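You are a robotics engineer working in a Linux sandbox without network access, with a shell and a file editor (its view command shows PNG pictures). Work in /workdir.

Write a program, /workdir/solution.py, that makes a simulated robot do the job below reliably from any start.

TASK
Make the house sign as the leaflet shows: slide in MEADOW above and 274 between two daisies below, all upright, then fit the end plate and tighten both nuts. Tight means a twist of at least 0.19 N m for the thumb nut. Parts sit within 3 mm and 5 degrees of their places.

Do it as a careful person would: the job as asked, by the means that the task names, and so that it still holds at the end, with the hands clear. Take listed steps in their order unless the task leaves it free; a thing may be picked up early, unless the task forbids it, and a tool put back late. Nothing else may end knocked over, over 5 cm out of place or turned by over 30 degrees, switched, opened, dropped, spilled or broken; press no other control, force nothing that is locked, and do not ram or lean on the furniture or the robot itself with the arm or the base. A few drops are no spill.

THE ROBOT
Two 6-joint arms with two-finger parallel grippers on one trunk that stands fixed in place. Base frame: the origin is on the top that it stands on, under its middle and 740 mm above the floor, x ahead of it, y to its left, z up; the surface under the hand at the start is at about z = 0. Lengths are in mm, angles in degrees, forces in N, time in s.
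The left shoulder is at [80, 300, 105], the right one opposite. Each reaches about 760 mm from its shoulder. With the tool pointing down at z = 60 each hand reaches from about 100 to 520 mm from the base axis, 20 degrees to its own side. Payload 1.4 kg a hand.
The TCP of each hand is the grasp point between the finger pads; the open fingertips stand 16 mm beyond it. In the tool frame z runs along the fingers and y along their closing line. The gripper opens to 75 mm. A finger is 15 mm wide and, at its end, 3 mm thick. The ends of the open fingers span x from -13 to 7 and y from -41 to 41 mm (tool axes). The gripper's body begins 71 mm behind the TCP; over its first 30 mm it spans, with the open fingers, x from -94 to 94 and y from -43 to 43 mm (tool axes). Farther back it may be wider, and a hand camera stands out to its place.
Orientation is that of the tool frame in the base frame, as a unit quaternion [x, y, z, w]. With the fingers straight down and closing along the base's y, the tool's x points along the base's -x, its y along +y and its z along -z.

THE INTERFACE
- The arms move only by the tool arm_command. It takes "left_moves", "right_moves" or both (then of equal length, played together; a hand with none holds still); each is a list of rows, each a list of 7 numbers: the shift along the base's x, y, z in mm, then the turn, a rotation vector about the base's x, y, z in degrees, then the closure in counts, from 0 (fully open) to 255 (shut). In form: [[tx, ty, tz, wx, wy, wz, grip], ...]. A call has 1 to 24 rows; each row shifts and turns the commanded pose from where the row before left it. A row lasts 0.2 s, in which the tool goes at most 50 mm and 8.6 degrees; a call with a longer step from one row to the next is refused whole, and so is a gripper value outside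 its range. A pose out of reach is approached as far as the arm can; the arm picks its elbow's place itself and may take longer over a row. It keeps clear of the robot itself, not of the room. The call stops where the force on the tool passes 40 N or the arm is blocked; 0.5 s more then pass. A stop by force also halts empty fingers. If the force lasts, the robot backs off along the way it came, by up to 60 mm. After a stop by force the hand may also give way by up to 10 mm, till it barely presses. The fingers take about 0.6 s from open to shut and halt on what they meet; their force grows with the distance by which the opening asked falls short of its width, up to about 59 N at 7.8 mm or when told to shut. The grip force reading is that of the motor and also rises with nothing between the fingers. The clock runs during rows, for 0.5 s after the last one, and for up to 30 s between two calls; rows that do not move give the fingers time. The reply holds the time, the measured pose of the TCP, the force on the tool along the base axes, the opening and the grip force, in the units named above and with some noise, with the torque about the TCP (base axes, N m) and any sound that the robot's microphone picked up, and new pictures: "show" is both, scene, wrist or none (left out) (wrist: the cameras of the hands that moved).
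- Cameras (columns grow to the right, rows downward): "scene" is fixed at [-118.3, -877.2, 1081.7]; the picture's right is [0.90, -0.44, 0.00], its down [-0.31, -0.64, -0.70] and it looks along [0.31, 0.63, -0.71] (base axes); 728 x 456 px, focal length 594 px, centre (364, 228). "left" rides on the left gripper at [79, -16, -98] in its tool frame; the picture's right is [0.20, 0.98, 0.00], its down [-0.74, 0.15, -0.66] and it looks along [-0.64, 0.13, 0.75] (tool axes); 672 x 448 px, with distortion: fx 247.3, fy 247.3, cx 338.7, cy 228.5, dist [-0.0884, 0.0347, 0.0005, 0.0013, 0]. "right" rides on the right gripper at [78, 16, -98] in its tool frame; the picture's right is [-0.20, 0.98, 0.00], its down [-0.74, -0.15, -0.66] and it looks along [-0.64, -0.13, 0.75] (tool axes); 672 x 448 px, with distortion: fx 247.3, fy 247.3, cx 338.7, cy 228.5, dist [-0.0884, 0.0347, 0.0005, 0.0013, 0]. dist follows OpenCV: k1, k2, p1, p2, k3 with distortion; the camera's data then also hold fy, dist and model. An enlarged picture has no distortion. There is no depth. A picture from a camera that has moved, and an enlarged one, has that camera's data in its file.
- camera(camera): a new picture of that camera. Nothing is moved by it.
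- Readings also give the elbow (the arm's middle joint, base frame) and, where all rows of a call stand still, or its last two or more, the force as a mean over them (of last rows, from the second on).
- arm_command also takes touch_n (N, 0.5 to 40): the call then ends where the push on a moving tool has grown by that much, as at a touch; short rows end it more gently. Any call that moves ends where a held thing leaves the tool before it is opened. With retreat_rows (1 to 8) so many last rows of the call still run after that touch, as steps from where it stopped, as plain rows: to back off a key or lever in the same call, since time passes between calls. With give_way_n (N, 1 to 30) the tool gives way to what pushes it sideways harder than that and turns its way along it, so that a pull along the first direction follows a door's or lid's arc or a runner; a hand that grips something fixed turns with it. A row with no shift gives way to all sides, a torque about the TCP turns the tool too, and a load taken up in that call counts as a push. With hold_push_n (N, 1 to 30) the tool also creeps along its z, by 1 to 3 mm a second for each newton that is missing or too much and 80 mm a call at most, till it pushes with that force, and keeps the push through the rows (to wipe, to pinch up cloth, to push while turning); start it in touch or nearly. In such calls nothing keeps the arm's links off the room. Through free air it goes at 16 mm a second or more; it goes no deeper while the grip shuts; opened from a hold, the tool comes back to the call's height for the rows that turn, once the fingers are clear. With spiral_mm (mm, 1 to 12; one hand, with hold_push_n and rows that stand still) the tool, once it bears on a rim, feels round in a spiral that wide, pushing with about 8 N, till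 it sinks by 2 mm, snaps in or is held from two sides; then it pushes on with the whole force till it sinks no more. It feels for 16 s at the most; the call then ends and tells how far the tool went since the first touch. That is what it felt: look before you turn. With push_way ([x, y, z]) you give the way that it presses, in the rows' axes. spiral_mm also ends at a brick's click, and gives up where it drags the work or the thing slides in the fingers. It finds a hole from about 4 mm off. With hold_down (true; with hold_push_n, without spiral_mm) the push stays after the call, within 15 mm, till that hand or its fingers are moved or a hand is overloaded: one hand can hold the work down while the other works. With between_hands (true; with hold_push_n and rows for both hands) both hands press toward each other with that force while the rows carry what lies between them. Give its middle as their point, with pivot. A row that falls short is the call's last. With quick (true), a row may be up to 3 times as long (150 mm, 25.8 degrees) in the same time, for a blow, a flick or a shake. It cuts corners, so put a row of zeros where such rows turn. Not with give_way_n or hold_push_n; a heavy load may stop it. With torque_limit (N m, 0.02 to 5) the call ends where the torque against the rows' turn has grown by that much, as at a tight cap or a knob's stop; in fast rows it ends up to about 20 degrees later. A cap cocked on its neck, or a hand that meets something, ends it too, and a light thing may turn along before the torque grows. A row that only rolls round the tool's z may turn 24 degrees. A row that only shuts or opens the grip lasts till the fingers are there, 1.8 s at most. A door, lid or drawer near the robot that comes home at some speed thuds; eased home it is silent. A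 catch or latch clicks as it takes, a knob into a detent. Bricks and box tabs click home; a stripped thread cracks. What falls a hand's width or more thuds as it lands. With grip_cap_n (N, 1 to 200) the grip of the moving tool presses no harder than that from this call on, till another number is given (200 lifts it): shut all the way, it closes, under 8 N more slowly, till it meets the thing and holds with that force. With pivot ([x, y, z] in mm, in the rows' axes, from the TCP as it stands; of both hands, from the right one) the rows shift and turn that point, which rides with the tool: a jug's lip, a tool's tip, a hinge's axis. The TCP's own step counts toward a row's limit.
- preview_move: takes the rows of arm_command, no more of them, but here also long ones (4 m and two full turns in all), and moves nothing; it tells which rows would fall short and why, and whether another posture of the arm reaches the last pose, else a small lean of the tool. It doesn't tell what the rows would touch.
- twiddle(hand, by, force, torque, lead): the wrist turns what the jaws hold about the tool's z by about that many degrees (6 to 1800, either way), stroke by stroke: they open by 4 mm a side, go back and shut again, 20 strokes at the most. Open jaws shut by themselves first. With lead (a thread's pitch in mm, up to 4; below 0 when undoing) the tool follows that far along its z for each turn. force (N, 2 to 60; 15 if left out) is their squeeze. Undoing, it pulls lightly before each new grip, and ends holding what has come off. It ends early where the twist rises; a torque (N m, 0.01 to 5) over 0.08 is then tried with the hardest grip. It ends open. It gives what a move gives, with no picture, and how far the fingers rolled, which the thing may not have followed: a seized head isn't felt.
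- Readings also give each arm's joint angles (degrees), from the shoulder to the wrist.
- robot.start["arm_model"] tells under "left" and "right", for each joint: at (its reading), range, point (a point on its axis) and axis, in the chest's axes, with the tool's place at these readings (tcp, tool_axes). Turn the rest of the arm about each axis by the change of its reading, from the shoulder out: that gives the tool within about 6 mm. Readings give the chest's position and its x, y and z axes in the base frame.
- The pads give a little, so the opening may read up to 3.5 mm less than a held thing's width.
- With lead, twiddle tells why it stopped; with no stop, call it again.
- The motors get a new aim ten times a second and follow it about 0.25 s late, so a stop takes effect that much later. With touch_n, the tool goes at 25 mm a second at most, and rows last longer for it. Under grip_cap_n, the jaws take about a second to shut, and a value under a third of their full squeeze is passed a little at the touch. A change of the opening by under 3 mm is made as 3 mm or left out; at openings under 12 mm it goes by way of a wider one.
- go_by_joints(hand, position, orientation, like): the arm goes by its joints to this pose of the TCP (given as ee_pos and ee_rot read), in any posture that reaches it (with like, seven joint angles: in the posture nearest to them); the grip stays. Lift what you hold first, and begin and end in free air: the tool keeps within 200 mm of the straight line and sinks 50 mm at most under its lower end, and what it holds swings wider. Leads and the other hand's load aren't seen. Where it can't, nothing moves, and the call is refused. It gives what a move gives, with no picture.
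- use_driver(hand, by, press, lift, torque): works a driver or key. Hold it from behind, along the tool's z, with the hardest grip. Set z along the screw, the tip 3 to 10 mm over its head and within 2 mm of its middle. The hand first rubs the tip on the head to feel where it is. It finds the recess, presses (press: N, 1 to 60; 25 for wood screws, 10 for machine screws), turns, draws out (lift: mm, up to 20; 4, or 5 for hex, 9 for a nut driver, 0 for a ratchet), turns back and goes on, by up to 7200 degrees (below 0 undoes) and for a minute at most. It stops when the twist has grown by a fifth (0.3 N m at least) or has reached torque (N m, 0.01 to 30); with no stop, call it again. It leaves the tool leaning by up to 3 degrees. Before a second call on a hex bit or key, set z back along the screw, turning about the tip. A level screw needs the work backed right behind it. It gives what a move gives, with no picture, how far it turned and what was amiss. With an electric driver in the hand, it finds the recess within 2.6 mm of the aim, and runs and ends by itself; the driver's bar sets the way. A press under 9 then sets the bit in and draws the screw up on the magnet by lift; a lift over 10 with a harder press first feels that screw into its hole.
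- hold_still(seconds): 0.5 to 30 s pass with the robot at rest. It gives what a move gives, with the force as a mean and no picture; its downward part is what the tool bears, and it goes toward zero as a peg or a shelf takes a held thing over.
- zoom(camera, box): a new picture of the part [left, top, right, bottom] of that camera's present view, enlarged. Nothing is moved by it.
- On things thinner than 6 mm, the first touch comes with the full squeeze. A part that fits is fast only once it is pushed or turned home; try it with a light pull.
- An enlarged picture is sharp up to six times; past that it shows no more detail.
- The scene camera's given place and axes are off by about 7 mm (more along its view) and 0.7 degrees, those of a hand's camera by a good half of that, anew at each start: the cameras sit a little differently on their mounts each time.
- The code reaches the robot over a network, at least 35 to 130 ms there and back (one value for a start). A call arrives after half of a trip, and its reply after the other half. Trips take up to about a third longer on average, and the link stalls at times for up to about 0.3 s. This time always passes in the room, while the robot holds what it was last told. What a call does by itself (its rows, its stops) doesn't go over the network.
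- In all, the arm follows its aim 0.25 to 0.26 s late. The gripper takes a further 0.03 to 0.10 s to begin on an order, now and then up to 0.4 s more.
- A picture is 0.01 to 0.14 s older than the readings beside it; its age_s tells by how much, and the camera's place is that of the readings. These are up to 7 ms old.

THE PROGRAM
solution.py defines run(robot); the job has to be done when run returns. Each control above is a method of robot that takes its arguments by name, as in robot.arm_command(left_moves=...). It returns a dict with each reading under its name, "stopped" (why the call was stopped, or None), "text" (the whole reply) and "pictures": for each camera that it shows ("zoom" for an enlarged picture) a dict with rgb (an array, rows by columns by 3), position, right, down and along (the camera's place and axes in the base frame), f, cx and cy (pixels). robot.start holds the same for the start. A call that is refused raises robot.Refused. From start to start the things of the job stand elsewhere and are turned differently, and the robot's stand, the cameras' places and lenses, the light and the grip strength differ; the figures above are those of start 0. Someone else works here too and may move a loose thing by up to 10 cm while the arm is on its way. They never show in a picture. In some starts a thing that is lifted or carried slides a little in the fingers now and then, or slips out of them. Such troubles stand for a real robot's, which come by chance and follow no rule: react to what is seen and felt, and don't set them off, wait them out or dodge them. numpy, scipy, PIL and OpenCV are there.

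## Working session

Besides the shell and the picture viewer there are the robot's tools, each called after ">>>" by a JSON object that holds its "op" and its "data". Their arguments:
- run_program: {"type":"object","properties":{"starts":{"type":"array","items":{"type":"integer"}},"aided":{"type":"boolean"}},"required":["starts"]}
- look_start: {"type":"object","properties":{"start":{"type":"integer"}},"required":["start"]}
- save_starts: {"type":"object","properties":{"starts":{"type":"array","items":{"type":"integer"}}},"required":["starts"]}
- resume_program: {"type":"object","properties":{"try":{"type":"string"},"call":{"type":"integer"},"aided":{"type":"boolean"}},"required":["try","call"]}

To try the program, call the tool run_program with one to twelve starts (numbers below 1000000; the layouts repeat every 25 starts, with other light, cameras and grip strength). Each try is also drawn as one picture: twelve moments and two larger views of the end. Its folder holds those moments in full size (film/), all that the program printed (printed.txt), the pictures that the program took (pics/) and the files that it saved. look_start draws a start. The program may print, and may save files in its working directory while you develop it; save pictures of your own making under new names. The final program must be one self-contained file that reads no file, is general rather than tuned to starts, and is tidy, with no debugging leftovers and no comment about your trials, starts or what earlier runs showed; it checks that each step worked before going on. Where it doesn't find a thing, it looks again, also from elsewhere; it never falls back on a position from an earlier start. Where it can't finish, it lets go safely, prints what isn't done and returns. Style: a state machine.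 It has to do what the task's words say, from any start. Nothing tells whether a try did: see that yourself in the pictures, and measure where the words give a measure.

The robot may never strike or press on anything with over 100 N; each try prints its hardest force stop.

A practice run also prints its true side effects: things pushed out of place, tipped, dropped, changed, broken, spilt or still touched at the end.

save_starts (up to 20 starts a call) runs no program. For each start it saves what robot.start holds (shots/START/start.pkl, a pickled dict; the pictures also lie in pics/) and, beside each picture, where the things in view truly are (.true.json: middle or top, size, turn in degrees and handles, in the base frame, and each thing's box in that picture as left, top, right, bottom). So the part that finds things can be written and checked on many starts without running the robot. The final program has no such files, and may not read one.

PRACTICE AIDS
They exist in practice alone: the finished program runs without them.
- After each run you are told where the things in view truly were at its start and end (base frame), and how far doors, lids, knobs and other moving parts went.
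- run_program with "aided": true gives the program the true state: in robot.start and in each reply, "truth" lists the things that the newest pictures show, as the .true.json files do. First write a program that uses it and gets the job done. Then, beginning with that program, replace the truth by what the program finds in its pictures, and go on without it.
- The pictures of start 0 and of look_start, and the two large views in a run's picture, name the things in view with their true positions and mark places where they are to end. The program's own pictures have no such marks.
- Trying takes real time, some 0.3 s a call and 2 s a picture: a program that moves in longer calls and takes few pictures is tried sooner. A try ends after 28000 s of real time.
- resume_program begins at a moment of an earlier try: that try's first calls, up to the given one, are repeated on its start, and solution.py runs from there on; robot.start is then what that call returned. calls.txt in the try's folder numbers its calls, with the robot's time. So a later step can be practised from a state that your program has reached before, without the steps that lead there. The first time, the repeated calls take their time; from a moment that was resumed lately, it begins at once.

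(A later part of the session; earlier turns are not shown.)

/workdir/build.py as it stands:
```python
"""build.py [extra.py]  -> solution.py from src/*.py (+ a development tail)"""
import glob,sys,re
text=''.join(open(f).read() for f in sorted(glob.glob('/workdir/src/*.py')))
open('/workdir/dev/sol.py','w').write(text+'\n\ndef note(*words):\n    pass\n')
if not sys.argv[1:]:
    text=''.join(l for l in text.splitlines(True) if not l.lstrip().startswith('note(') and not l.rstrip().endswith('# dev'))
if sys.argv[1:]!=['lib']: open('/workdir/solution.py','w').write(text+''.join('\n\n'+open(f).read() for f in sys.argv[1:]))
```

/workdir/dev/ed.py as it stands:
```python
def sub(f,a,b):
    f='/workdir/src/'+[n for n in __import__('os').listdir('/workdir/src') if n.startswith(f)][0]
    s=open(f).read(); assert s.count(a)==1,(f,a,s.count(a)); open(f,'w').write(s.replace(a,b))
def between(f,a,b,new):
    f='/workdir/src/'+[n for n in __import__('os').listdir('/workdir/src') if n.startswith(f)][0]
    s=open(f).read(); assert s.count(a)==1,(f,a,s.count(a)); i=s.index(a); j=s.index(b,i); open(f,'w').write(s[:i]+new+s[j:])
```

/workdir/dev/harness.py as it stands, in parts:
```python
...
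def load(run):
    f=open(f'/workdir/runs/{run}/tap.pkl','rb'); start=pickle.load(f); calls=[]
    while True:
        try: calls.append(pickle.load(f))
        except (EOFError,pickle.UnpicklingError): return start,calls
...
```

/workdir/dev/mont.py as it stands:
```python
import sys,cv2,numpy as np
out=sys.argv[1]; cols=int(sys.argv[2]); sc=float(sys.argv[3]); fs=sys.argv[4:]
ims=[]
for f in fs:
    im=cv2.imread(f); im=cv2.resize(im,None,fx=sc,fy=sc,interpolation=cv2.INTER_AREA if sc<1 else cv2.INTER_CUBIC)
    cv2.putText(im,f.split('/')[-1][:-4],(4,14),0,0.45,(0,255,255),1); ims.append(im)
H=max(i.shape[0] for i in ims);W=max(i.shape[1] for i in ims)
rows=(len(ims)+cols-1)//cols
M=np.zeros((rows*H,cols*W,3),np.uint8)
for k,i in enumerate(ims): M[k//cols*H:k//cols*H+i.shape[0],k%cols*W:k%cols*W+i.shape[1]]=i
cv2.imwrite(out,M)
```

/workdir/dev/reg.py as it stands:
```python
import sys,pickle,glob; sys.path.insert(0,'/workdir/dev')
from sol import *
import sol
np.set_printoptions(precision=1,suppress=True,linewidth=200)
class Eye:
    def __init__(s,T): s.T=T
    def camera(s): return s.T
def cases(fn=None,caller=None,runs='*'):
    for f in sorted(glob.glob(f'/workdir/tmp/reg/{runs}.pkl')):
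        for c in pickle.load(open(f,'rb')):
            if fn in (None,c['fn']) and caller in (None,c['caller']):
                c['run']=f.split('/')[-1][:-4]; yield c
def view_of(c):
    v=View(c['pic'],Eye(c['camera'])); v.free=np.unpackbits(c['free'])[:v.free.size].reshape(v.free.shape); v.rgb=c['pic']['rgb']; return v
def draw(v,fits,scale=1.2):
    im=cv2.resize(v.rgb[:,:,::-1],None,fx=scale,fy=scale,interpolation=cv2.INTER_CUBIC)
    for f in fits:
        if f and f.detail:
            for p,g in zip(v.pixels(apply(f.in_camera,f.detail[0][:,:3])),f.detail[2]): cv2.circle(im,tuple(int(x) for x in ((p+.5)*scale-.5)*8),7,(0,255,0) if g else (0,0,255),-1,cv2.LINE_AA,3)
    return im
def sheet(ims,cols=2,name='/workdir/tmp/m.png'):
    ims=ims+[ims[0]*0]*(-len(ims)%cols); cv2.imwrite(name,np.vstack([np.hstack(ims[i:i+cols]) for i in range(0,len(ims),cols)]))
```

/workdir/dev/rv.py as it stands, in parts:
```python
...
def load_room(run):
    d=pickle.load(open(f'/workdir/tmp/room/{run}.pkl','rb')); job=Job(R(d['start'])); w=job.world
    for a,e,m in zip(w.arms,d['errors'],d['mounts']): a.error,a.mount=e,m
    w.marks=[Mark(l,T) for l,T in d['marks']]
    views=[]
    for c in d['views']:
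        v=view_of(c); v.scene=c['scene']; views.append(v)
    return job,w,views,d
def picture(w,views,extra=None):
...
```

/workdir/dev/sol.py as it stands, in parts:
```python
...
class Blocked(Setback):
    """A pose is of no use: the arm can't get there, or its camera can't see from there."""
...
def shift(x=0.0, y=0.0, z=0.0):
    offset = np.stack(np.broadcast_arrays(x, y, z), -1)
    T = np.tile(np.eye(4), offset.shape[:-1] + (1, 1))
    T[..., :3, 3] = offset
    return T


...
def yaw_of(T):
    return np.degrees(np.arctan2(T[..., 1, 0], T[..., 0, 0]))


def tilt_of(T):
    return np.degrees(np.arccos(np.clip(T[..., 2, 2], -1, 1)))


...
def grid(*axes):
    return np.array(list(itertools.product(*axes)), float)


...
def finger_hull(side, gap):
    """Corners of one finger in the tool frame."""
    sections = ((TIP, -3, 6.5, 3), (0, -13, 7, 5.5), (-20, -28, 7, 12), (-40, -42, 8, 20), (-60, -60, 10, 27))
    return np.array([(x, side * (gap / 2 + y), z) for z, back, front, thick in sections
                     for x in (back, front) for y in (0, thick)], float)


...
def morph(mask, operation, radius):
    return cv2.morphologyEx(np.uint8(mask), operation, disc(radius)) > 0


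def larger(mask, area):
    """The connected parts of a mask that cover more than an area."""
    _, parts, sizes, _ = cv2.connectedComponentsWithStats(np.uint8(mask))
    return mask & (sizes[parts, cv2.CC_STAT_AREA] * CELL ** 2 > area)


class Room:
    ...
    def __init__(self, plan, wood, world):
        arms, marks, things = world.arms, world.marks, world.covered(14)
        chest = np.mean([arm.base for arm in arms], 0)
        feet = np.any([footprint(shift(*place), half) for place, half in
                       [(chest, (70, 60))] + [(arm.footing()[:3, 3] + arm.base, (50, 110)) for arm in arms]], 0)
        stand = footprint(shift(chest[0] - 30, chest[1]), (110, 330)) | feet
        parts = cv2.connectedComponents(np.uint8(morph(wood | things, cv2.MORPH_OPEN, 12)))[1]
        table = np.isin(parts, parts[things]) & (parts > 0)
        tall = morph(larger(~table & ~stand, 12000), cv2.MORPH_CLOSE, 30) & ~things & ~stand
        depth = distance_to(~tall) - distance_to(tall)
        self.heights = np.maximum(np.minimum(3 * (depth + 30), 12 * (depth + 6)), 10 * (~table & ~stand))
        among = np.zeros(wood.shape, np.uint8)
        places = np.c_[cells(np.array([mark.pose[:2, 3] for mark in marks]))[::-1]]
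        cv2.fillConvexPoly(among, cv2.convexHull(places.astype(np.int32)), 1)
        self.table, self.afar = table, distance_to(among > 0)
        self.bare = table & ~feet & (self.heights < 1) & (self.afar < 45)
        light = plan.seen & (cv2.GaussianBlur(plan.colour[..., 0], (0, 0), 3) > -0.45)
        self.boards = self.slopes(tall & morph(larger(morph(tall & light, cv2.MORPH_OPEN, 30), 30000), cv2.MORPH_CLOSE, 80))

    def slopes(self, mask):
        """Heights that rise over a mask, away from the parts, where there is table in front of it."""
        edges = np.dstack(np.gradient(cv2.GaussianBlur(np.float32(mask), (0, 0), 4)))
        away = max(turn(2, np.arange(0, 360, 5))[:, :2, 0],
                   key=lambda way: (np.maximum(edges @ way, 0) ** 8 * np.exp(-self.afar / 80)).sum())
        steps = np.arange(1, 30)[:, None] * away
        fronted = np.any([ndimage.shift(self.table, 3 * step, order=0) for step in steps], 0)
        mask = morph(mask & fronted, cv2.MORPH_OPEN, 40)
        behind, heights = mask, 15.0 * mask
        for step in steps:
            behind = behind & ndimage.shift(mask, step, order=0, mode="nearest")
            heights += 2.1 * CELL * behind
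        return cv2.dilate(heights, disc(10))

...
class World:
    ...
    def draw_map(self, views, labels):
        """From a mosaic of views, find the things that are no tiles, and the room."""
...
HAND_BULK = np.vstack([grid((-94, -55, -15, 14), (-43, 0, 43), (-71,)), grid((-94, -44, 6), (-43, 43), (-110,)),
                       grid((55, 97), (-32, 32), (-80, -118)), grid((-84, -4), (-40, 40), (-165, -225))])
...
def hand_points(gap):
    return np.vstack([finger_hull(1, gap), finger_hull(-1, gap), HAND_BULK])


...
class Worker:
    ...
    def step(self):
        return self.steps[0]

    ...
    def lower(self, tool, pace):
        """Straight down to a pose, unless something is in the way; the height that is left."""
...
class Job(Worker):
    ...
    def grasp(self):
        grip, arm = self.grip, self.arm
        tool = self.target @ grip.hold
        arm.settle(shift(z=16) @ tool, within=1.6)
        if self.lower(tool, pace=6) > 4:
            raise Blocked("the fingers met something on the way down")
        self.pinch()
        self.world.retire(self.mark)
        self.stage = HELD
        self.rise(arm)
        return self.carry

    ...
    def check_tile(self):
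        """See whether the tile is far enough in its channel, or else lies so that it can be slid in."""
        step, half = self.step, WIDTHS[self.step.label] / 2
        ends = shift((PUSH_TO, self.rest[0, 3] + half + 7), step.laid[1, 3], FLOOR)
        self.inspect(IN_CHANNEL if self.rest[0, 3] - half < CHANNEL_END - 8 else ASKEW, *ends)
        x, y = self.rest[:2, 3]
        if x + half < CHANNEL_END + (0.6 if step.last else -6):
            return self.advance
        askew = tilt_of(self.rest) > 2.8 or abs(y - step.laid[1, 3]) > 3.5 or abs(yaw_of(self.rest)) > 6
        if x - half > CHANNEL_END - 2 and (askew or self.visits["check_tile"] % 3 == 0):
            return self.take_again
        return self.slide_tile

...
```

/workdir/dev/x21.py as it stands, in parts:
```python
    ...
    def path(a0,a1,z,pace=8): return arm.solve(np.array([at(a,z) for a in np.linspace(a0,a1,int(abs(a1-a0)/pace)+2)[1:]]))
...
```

```bash
cd /workdir; sed -n 215,226p runs/027_start7/tap.txt | cut -c1-260; cd dev; python - <<'EOF'
from harness import *
import numpy as np
s,c=load('027_start7')
for k in range(216,224):
    n,kw,r=c[k]
    if isinstance(r,dict) and 'left_ee_pos' in r: print(k+1,n,r['left_ee_pos'],r['left_joint angles'],r['left_wrist_force'],r['left_moment'],r['left_finger_gap'],np.round(np.sum(kw.get('left_moves',[[0]*7]),0)[:6],1))
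EOF
python mont.py ../tmp/m.png 3 0.6 ../runs/027_start7/dbg/v033* ../runs/027_start7/dbg/v034* ../runs/027_start7/dbg/v035*
```

```text
215 arm_command {'left_moves': 24} t=332.1 real=3.2 stop=None left joints allow a turn about the tool's z of: [100.0, -140.0]
216 arm_command {'left_moves': 1} t=332.9 real=0.5 stop=None left joints allow a turn about the tool's z of: [100.0, -140.0]
217 zoom {'camera': 'left', 'box': [229, 0, 485, 171]} t=None real=0.7 stop=None 2.42 times; it has an f, cx and cy of its own
218 arm_command {'left_moves': 4} t=334.6 real=1.1 stop=None left joints allow a turn about the tool's z of: [100.0, -140.0]
219 arm_command {'left_moves': 3} t=335.8 real=0.9 stop=None left joints allow a turn about the tool's z of: [100.0, -140.0]
220 arm_command {'left_moves': 3} t=337.0 real=1.1 stop=None left joints allow a turn about the tool's z of: [100.0, -140.0]
221 arm_command {'left_moves': 3} t=338.2 real=0.9 stop=None left joints allow a turn about the tool's z of: [100.0, -140.0]
222 arm_command {'left_moves': 3} t=339.5 real=1.0 stop=None left joints allow a turn about the tool's z of: [100.0, -140.0]
223 arm_command {'left_moves': 4} t=340.9 real=1.1 stop=None left joints allow a turn about the tool's z of: [100.0, -140.0]
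224 arm_command {'left_moves': 1} t=341.7 real=0.6 stop=None left joints allow a turn about the tool's z of: [100.0, -140.0]
225 arm_command {'left_moves': 5} t=343.3 real=1.0 stop=None left joints allow a turn about the tool's z of: [100.0, -140.0]
226 arm_command {'left_moves': 10} t=348.0 real=2.2 stop=None left joints allow a turn about the tool's z of: [150.0, -90.0]
218 arm_command [594.0, 316.7, 49.3] [-3.8, 42.5, 0.0, 66.1, 41.3, 78.7, -18.7] [0.7, 0.5, 0.8] [-0.08, -0.08, -0.03] 71.1 [ -0.7   1.4 -36.7  -0.2   0.2   0.6]
219 arm_command [590.3, 317.3, 45.5] [-3.8, 42.6, 0.0, 66.5, 41.7, 79.0, -19.0] [-2.6, 0.7, 2.5] [-0.14, -0.27, -0.12] 71.1 [-4.1  0.2 -5.1  0.4  1.2 -0.2]
220 arm_command [589.9, 317.7, 45.1] [-3.8, 42.9, 0.0, 66.1, 42.2, 79.2, -18.8] [-2.8, 0.6, 2.3] [-0.16, -0.28, -0.11] 71.1 [ 2.2  1.2  1.6  0.2 -0.3  0.5]
221 arm_command [590.4, 318.3, 43.2] [-3.9, 43.0, 0.0, 66.5, 41.7, 79.1, -18.8] [-1.2, 0.4, 1.8] [-0.08, -0.09, -0.04] 71.1 [-1.   0.5 -4.7  0.1  0.3 -0.1]
222 arm_command [589.9, 318.7, 42.6] [-3.8, 43.4, 0.0, 65.6, 42.7, 79.3, -18.8] [0.3, 0.9, 2.3] [-0.12, -0.15, -0.08] 71.1 [-0.3 -1.   0.5  0.1  0.3  0. ]
223 arm_command [595.2, 315.8, 38.3] [-3.9, 43.1, 0.0, 67.8, 39.0, 78.0, -19.0] [-3.8, 1.0, 6.8] [-0.52, -0.83, -0.25] 71.1 [ -0.7   0.4 -18.2   0.1   0.    0. ]
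224 arm_command [595.1, 316.9, 37.2] [-3.9, 43.0, 0.0, 68.2, 38.6, 78.2, -19.1] [-4.8, 1.5, 6.0] [-0.39, -0.68, -0.21] 75.1 [0 0 0 0 0 0]
```

View /workdir/tmp/m.png

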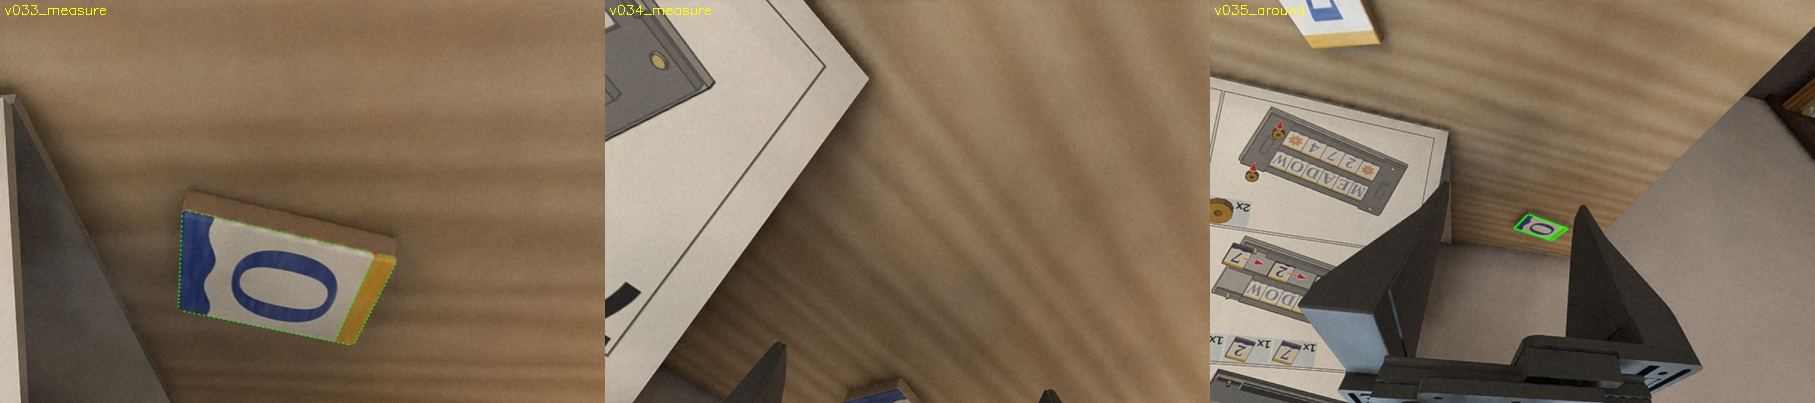

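```bash
cd /workdir/dev; cat > /tmp/v.py <<'EOF'
import sys; sys.path.insert(0,'/workdir/dev')
from rv import *
ims=[]
for run in sys.argv[1:]:
    job,w,views,d=load_room(run); w.draw_map(views,()); im=picture(w,views); ims.append(cv2.resize(im[:200,60:420],None,fx=2.5,fy=2.5,interpolation=cv2.INTER_CUBIC))
sheet(ims,2)
EOF
python /tmp/v.py 027_start7 027_start3 026_start107 027_start4; grep -l leaflet ../shots/*/pics/*.true.json | head -30; grep -n "leaflet" ../shots/7/pics/*.json | head -3
```

```text
../shots/12/pics/000_left.true.json
../shots/12/pics/000_right.true.json
../shots/12/pics/000_scene.true.json
../shots/23/pics/000_left.true.json
../shots/23/pics/000_right.true.json
../shots/23/pics/000_scene.true.json
```

View /workdir/tmp/m.png

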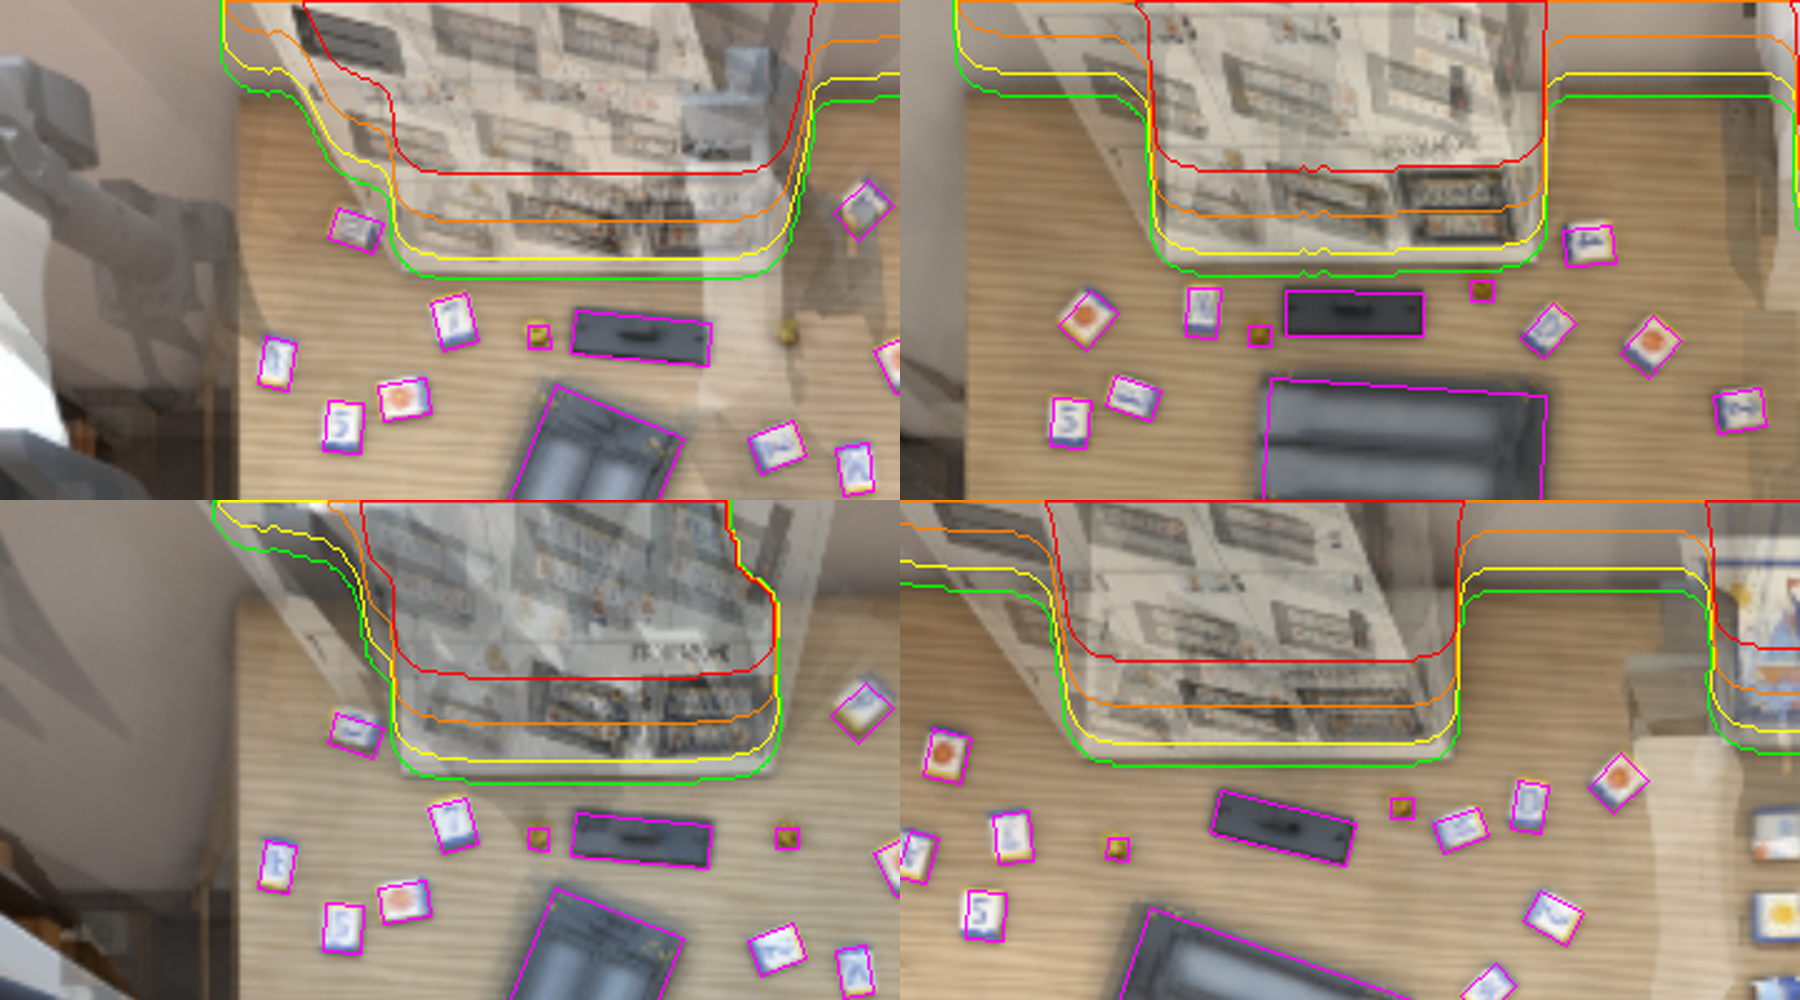

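```bash
cd /workdir; cat > /tmp/e1.py <<'EOF'
import sys; sys.path.insert(0,'/workdir/dev')
from ed import *
sub('f','''        self.boards = self.slopes(tall & morph(larger(morph(tall & light, cv2.MORPH_OPEN, 30), 30000), cv2.MORPH_CLOSE, 80))

    def slopes(self, mask):
        """Heights that rise over a mask, away from the parts, where there is table in front of it."""
''','''        self.boards = self.slopes(tall, morph(larger(morph(tall & light, cv2.MORPH_OPEN, 30), 30000), cv2.MORPH_CLOSE, 80))

    def slopes(self, tall, light):
        """Heights that rise away from the parts over all that is broad and light and has table in front of it."""
        mask = tall & light
''')
sub('f','''        mask = morph(mask & fronted, cv2.MORPH_OPEN, 40)
''','''        mask = tall & morph(morph(mask & fronted, cv2.MORPH_OPEN, 40), cv2.MORPH_DILATE, 20)
''')
sub('g','''    return np.vstack([finger_hull(1, gap), finger_hull(-1, gap), HAND_BULK])
''','''    racks = grid((-88, -70), (-gap / 2 - 25, gap / 2 + 25), (-62,))
    return np.vstack([finger_hull(1, gap), finger_hull(-1, gap), racks, HAND_BULK])
''')
sub('i','''        if self.lower(tool, pace=6) > 4:
            raise Blocked("the fingers met something on the way down")''','''        if self.lower(tool, pace=6) > 2.5 and self.lower(shift(z=-1.5) @ tool, pace=3) > 6.5:
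            raise Blocked("the fingers met something on the way down")''')
sub('i','''        askew = tilt_of(self.rest) > 2.8 or abs(y - step.laid[1, 3]) > 3.5 or abs(yaw_of(self.rest)) > 6
''','''        askew = tilt_of(self.rest) / 7 + abs(y - step.laid[1, 3]) / 4 > 1 or abs(yaw_of(self.rest)) > 6
''')
EOF
python /tmp/e1.py; python build.py dev/tail.py; cd dev; (timeout 570 python off4.py real 027_start1 027_start4 027_start6 027_start7 026_start107 > /tmp/o1.txt 2>&1 &  timeout 570 python off4.py real  027_start3 024_start0 024_start5 026_start108 022_start2 > /tmp/o2.txt 2>&1; wait); cat /tmp/o1.txt /tmp/o2.txt
```

```text
027_start1 50 -50 W:10(c11 l-37 w0) 4:3(c11 l0 w0) 15s
027_start4 50 -50 push6 c15 e0.8 l yaw60 l-15 <left 1 393 30 60> daisy:inf(c251 l0 w0 pull [-50.4 -32.5]->5) arc r120/l30 look l30 15s
027_start6 30 -50 push6 c13 e0.5 l yaw90 l15 15s
027_start7 30 -50 O:8(c272 l41 w0) push6 c14 e0.5 l yaw90 l-15 arc l142/l0 look l0 arc l105/l0 look l0 13s
026_start107 30 -50 push6 c14 e0.5 l yaw90 l-15 arc l142/l0 look l0 arc l105/l0 look l0 15s
027_start3 50 -50 17s
024_start0 30 -50 push6 c15 e0.3 l yaw90 l0 13s
024_start5 50 -50 arc r218/l15 look l0 12s
026_start108 50 -50 O:2(c8 l0 w0) 9s
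022_start2 50 -50 7:2(c8 l0 w0) 14s
```

```bash
cd /workdir; cat dev/cfg.json; wc -l src/*.py; ls runs | tail -8
```

```text
{}
   107 src/a_math.py
   239 src/b_arm.py
   164 src/c_shapes.py
   177 src/d_view.py
   269 src/e_find.py
   353 src/f_world.py
   341 src/g_plan.py
   182 src/h_work.py
   397 src/i_job.py
  2229 total
027_start3
027_start4
027_start6
027_start7
028_start11
028_start24
028_start6
028_start7
```

>>> {"op": "run_program", "data": {"starts": [1,4,6,7,11]}}

```text
start 1: the program ran to its end; ended at 617 s after 428 calls; force stops 0; side effects: none; picture: runs/029_start1/film.png
truly, at the start (base frame, mm): slate sign frame middle [285.0, 283.0, 19.0], turned -88.0 degrees; letter m tile middle [242.0, -103.0, 4.0], turned 83.0 degrees; letter e tile middle [156.0, 544.0, 4.0], turned 36.0 degrees; letter a tile middle [431.0, 530.0, 4.0], turned 101.0 degrees; letter d tile middle [363.0, 3.0, 4.0], turned -175.0 degrees; letter o tile middle [73.0, 641.0, 4.0], turned 49.0 degrees; letter w tile middle [134.0, 228.0, 4.0], turned 17.0 degrees; daisy tile middle [518.0, 566.0, 4.0], turned 26.0 degrees; number two tile middle [249.0, 45.0, 4.0], turned -59.0 degrees; number seven tile middle [328.0, 551.0, 4.0], turned 10.0 degrees; number four tile middle [40.0, 131.0, 4.0], turned 0.0 degrees; daisy tile middle [405.0, -126.0, 4.0], turned -5.0 degrees; end plate middle [430.0, 292.0, 10.0], turned -180.0 degrees; thumb nut middle [329.0, 489.0, 7.0], turned -76.0 degrees; thumb nut middle [451.0, 157.0, 7.0], turned -124.0 degrees; cloud picture tile middle [412.0, -267.0, 5.0], turned -177.0 degrees
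truly, at the end (base frame, mm): slate sign frame middle [285.0, 283.0, 19.0], turned -88.0 degrees; letter m tile middle [316.0, 349.0, 18.0], turned -87.0 degrees; letter e tile middle [317.0, 314.0, 18.0], turned -87.0 degrees; letter a tile middle [318.0, 279.0, 18.0], turned -87.0 degrees; letter d tile middle [319.0, 244.0, 18.0], turned -87.0 degrees; letter o tile middle [320.0, 210.0, 18.0], turned -87.0 degrees; letter w tile middle [319.0, 166.0, 20.0], turned -75.0 degrees; daisy tile middle [518.0, 566.0, 4.0], turned 26.0 degrees; number two tile middle [249.0, 45.0, 4.0], turned -58.0 degrees; number seven tile middle [328.0, 551.0, 4.0], turned 10.0 degrees; number four tile middle [40.0, 131.0, 4.0], turned 0.0 degrees; end plate middle [430.0, 292.0, 10.0], turned -180.0 degrees; thumb nut middle [329.0, 489.0, 7.0], turned -76.0 degrees; thumb nut middle [451.0, 157.0, 7.0], turned -124.0 degrees; pennant picture tile middle [224.0, -455.0, 5.0], turned -94.0 degrees; lighthouse picture tile middle [318.0, -455.0, 5.0], turned -4.0 degrees
Stopped, since the W tile is not seen in the frame. Not in place: the W tile, the daisy tile, the 2 tile, the 7 tile, the 4 tile, the daisy tile, the end plate, a thumb nut, a thumb nut

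start 4: the program ran to its end; ended at 1178 s after 865 calls; force stops 0; side effects: none; picture: runs/029_start4/film.png
truly, at the start (base frame, mm): slate sign frame middle [254.0, 320.0, 19.0], turned -109.0 degrees; letter m tile middle [468.0, 90.0, 4.0], turned -159.0 degrees; letter e tile middle [133.0, 567.0, 4.0], turned 162.0 degrees; letter a tile middle [436.0, 707.0, 4.0], turned 75.0 degrees; letter d tile middle [496.0, 13.0, 4.0], turned -100.0 degrees; letter o tile middle [211.0, 596.0, 4.0], turned -30.0 degrees; letter w tile middle [287.0, 59.0, 4.0], turned 43.0 degrees; daisy tile middle [549.0, 674.0, 4.0], turned 78.0 degrees; number two tile middle [370.0, -15.0, 4.0], turned 151.0 degrees; number seven tile middle [457.0, 599.0, 4.0], turned 97.0 degrees; number four tile middle [177.0, 59.0, 4.0], turned -115.0 degrees; daisy tile middle [522.0, -87.0, 4.0], turned -134.0 degrees; end plate middle [470.0, 293.0, 10.0], turned -13.0 degrees; thumb nut middle [445.0, 480.0, 7.0], turned 46.0 degrees; thumb nut middle [494.0, 158.0, 7.0], turned 158.0 degrees; sun picture tile middle [368.0, -267.0, 5.0], turned 2.0 degrees
truly, at the end (base frame, mm): slate sign frame middle [254.0, 320.0, 19.0], turned -109.0 degrees; letter m tile middle [314.0, 393.0, 18.0], turned -109.0 degrees; letter e tile middle [303.0, 360.0, 18.0], turned -109.0 degrees; letter a tile middle [291.0, 327.0, 18.0], turned -109.0 degrees; letter d tile middle [280.0, 294.0, 18.0], turned -109.0 degrees; letter o tile middle [268.0, 261.0, 18.0], turned -109.0 degrees; letter w tile middle [257.0, 229.0, 18.0], turned -109.0 degrees; daisy tile middle [196.0, 253.0, 18.0], turned -110.0 degrees; number two tile middle [237.0, 371.0, 18.0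], turned -110.0 degrees; number seven tile middle [223.0, 332.0, 18.0], turned -110.0 degrees; number four tile middle [209.0, 292.0, 18.0], turned -110.0 degrees; daisy tile middle [251.0, 411.0, 18.0], turned -110.0 degrees; end plate middle [211.0, 196.0, 28.0], turned -109.0 degrees; thumb nut middle [274.0, 175.0, 32.0], turned 57.0 degrees; thumb nut middle [148.0, 219.0, 32.0], turned -138.0 degrees; pennant picture tile middle [274.0, -455.0, 5.0], turned -94.0 degrees
The sign is assembled and both nuts are tight.

start 6: the program ran to its end; ended at 1149 s after 764 calls; force stops 0; side effects: none; picture: runs/029_start6/film.png
truly, at the start (base frame, mm): slate sign frame middle [232.0, 33.0, 19.0], turned -176.0 degrees; letter m tile middle [323.0, -414.0, 4.0], turned 32.0 degrees; letter e tile middle [183.0, 177.0, 4.0], turned -40.0 degrees; letter a tile middle [540.0, 369.0, 4.0], turned -80.0 degrees; letter d tile middle [477.0, -420.0, 4.0], turned -33.0 degrees; letter o tile middle [215.0, 280.0, 4.0], turned -126.0 degrees; letter w tile middle [154.0, -138.0, 4.0], turned -86.0 degrees; daisy tile middle [540.0, 286.0, 4.0], turned 126.0 degrees; number two tile middle [354.0, -157.0, 4.0], turned -91.0 degrees; number seven tile middle [434.0, 251.0, 4.0], turned 65.0 degrees; number four tile middle [450.0, -225.0, 4.0], turned -47.0 degrees; daisy tile middle [277.0, -237.0, 4.0], turned 69.0 degrees; end plate middle [460.0, -1.0, 10.0], turned -13.0 degrees; thumb nut middle [440.0, 145.0, 7.0], turned -57.0 degrees; thumb nut middle [457.0, -131.0, 7.0], turned 150.0 degrees; number five tile middle [369.0, 330.0, 4.0], turned -94.0 degrees
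truly, at the end (base frame, mm): slate sign frame middle [232.0, 33.0, 19.0], turned -176.0 degrees; letter m tile middle [322.0, 7.0, 18.0], turned -176.0 degrees; letter e tile middle [287.0, 4.0, 18.0], turned -176.0 degrees; letter a tile middle [252.0, 2.0, 18.0], turned -176.0 degrees; letter d tile middle [218.0, -1.0, 18.0], turned -176.0 degrees; letter o tile middle [183.0, -3.0, 18.0], turned -176.0 degrees; letter w tile middle [148.0, -6.0, 18.0], turned -176.0 degrees; daisy tile middle [147.0, 61.0, 18.0], turned -176.0 degrees; number two tile middle [272.0, 70.0, 18.0], turned -176.0 degrees; number seven tile middle [231.0, 67.0, 18.0], turned -176.0 degrees; number four tile middle [189.0, 64.0, 18.0], turned -176.0 degrees; daisy tile middle [314.0, 72.0, 18.0], turned -176.0 degrees; end plate middle [100.0, 24.0, 28.0], turned 4.0 degrees; thumb nut middle [96.0, 92.0, 32.0], turned -51.0 degrees; thumb nut middle [105.0, -42.0, 32.0], turned 123.0 degrees; sail picture tile middle [274.0, -567.0, 5.0], turned -85.0 degrees
The sign is assembled and both nuts are tight.

start 7: the program ran to its end; ended at 1627 s after 1038 calls; force stops 0; side effects: none; picture: runs/029_start7/film.png
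truly, at the start (base frame, mm): slate sign frame middle [241.0, 78.0, 19.0], turned 158.0 degrees; letter m tile middle [322.0, -251.0, 4.0], turned 99.0 degrees; letter e tile middle [182.0, 312.0, 4.0], turned 68.0 degrees; letter a tile middle [441.0, 405.0, 4.0], turned 79.0 degrees; letter d tile middle [253.0, -158.0, 4.0], turned -119.0 degrees; letter o tile middle [591.0, 316.0, 4.0], turned -18.0 degrees; letter w tile middle [325.0, -412.0, 4.0], turned -4.0 degrees; daisy tile middle [400.0, 261.0, 4.0], turned 8.0 degrees; number two tile middle [346.0, -161.0, 4.0], turned -159.0 degrees; number seven tile middle [487.0, 205.0, 4.0], turned -75.0 degrees; number four tile middle [616.0, -259.0, 4.0], turned 44.0 degrees; daisy tile middle [440.0, -302.0, 4.0], turned -63.0 degrees; end plate middle [471.0, -8.0, 10.0], turned -5.0 degrees; thumb nut middle [472.0, 109.0, 7.0], turned -36.0 degrees; thumb nut middle [472.0, -173.0, 7.0], turned -116.0 degrees; number five tile middle [369.0, 330.0, 4.0], turned -94.0 degrees
truly, at the end (base frame, mm): slate sign frame middle [241.0, 78.0, 19.0], turned 158.0 degrees; letter m tile middle [310.0, 14.0, 18.0], turned 158.0 degrees; letter e tile middle [277.0, 27.0, 18.0], turned 158.0 degrees; letter a tile middle [245.0, 41.0, 18.0], turned 158.0 degrees; letter d tile middle [213.0, 54.0, 18.0], turned 158.0 degrees; letter o tile middle [181.0, 67.0, 18.0], turned 158.0 degrees; letter w tile middle [149.0, 80.0, 18.0], turned 158.0 degrees; daisy tile middle [332.0, 77.0, 18.0], turned 158.0 degrees; number two tile middle [293.0, 93.0, 18.0], turned 158.0 degrees; number seven tile middle [254.0, 109.0, 18.0], turned 158.0 degrees; number four tile middle [216.0, 125.0, 18.0], turned 158.0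 degrees; daisy tile middle [177.0, 140.0, 18.0], turned 158.0 degrees; end plate middle [119.0, 128.0, 28.0], turned -22.0 degrees; thumb nut middle [94.0, 65.0, 32.0], turned -133.0 degrees; thumb nut middle [145.0, 189.0, 32.0], turned 178.0 degrees; sail picture tile middle [274.0, -567.0, 5.0], turned -85.0 degrees
The sign is assembled and both nuts are tight.

start 11: the program ran to its end; ended at 422 s after 256 calls; force stops 0; side effects: none; picture: runs/029_start11/film.png
truly, at the start (base frame, mm): slate sign frame middle [337.0, 339.0, 19.0], turned -86.0 degrees; letter m tile middle [229.0, 131.0, 4.0], turned -76.0 degrees; letter e tile middle [143.0, 359.0, 4.0], turned 11.0 degrees; letter a tile middle [459.0, 660.0, 4.0], turned -39.0 degrees; letter d tile middle [155.0, 278.0, 4.0], turned 176.0 degrees; letter o tile middle [247.0, 648.0, 4.0], turned -155.0 degrees; letter w tile middle [400.0, 68.0, 4.0], turned 36.0 degrees; daisy tile middle [562.0, 613.0, 4.0], turned -112.0 degrees; number two tile middle [205.0, -62.0, 4.0], turned -68.0 degrees; number seven tile middle [459.0, 562.0, 4.0], turned -81.0 degrees; number four tile middle [627.0, -56.0, 4.0], turned 132.0 degrees; daisy tile middle [344.0, -33.0, 4.0], turned 152.0 degrees; end plate middle [477.0, 347.0, 10.0], turned -5.0 degrees; thumb nut middle [503.0, 482.0, 7.0], turned 58.0 degrees; thumb nut middle [460.0, 142.0, 7.0], turned -113.0 degrees; sun picture tile middle [368.0, -267.0, 5.0], turned 2.0 degrees
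truly, at the end (base frame, mm): slate sign frame middle [337.0, 339.0, 19.0], turned -86.0 degrees; letter m tile middle [370.0, 335.0, 18.0], turned -86.0 degrees; letter e tile middle [372.0, 300.0, 18.0], turned -86.0 degrees; letter a tile middle [375.0, 266.0, 18.0], turned -86.0 degrees; letter d tile middle [156.0, 278.0, 4.0], turned 176.0 degrees; letter o tile middle [247.0, 648.0, 4.0], turned -155.0 degrees; letter w tile middle [400.0, 68.0, 4.0], turned 36.0 degrees; daisy tile middle [562.0, 613.0, 4.0], turned -112.0 degrees; number two tile middle [205.0, -62.0, 4.0], turned -68.0 degrees; number seven tile middle [459.0, 562.0, 4.0], turned -81.0 degrees; number four tile middle [627.0, -56.0, 4.0], turned 132.0 degrees; daisy tile middle [344.0, -33.0, 4.0], turned 152.0 degrees; end plate middle [477.0, 347.0, 10.0], turned -5.0 degrees; thumb nut middle [503.0, 482.0, 7.0], turned 58.0 degrees; thumb nut middle [460.0, 142.0, 7.0], turned -113.0 degrees; pennant picture tile middle [274.0, -455.0, 5.0], turned -94.0 degrees
Stopped, since the fingers met something on the way down. Not in place: the D tile, the O tile, the W tile, the daisy tile, the 2 tile, the 7 tile, the 4 tile, the daisy tile, the end plate, a thumb nut, a thumb nut
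```

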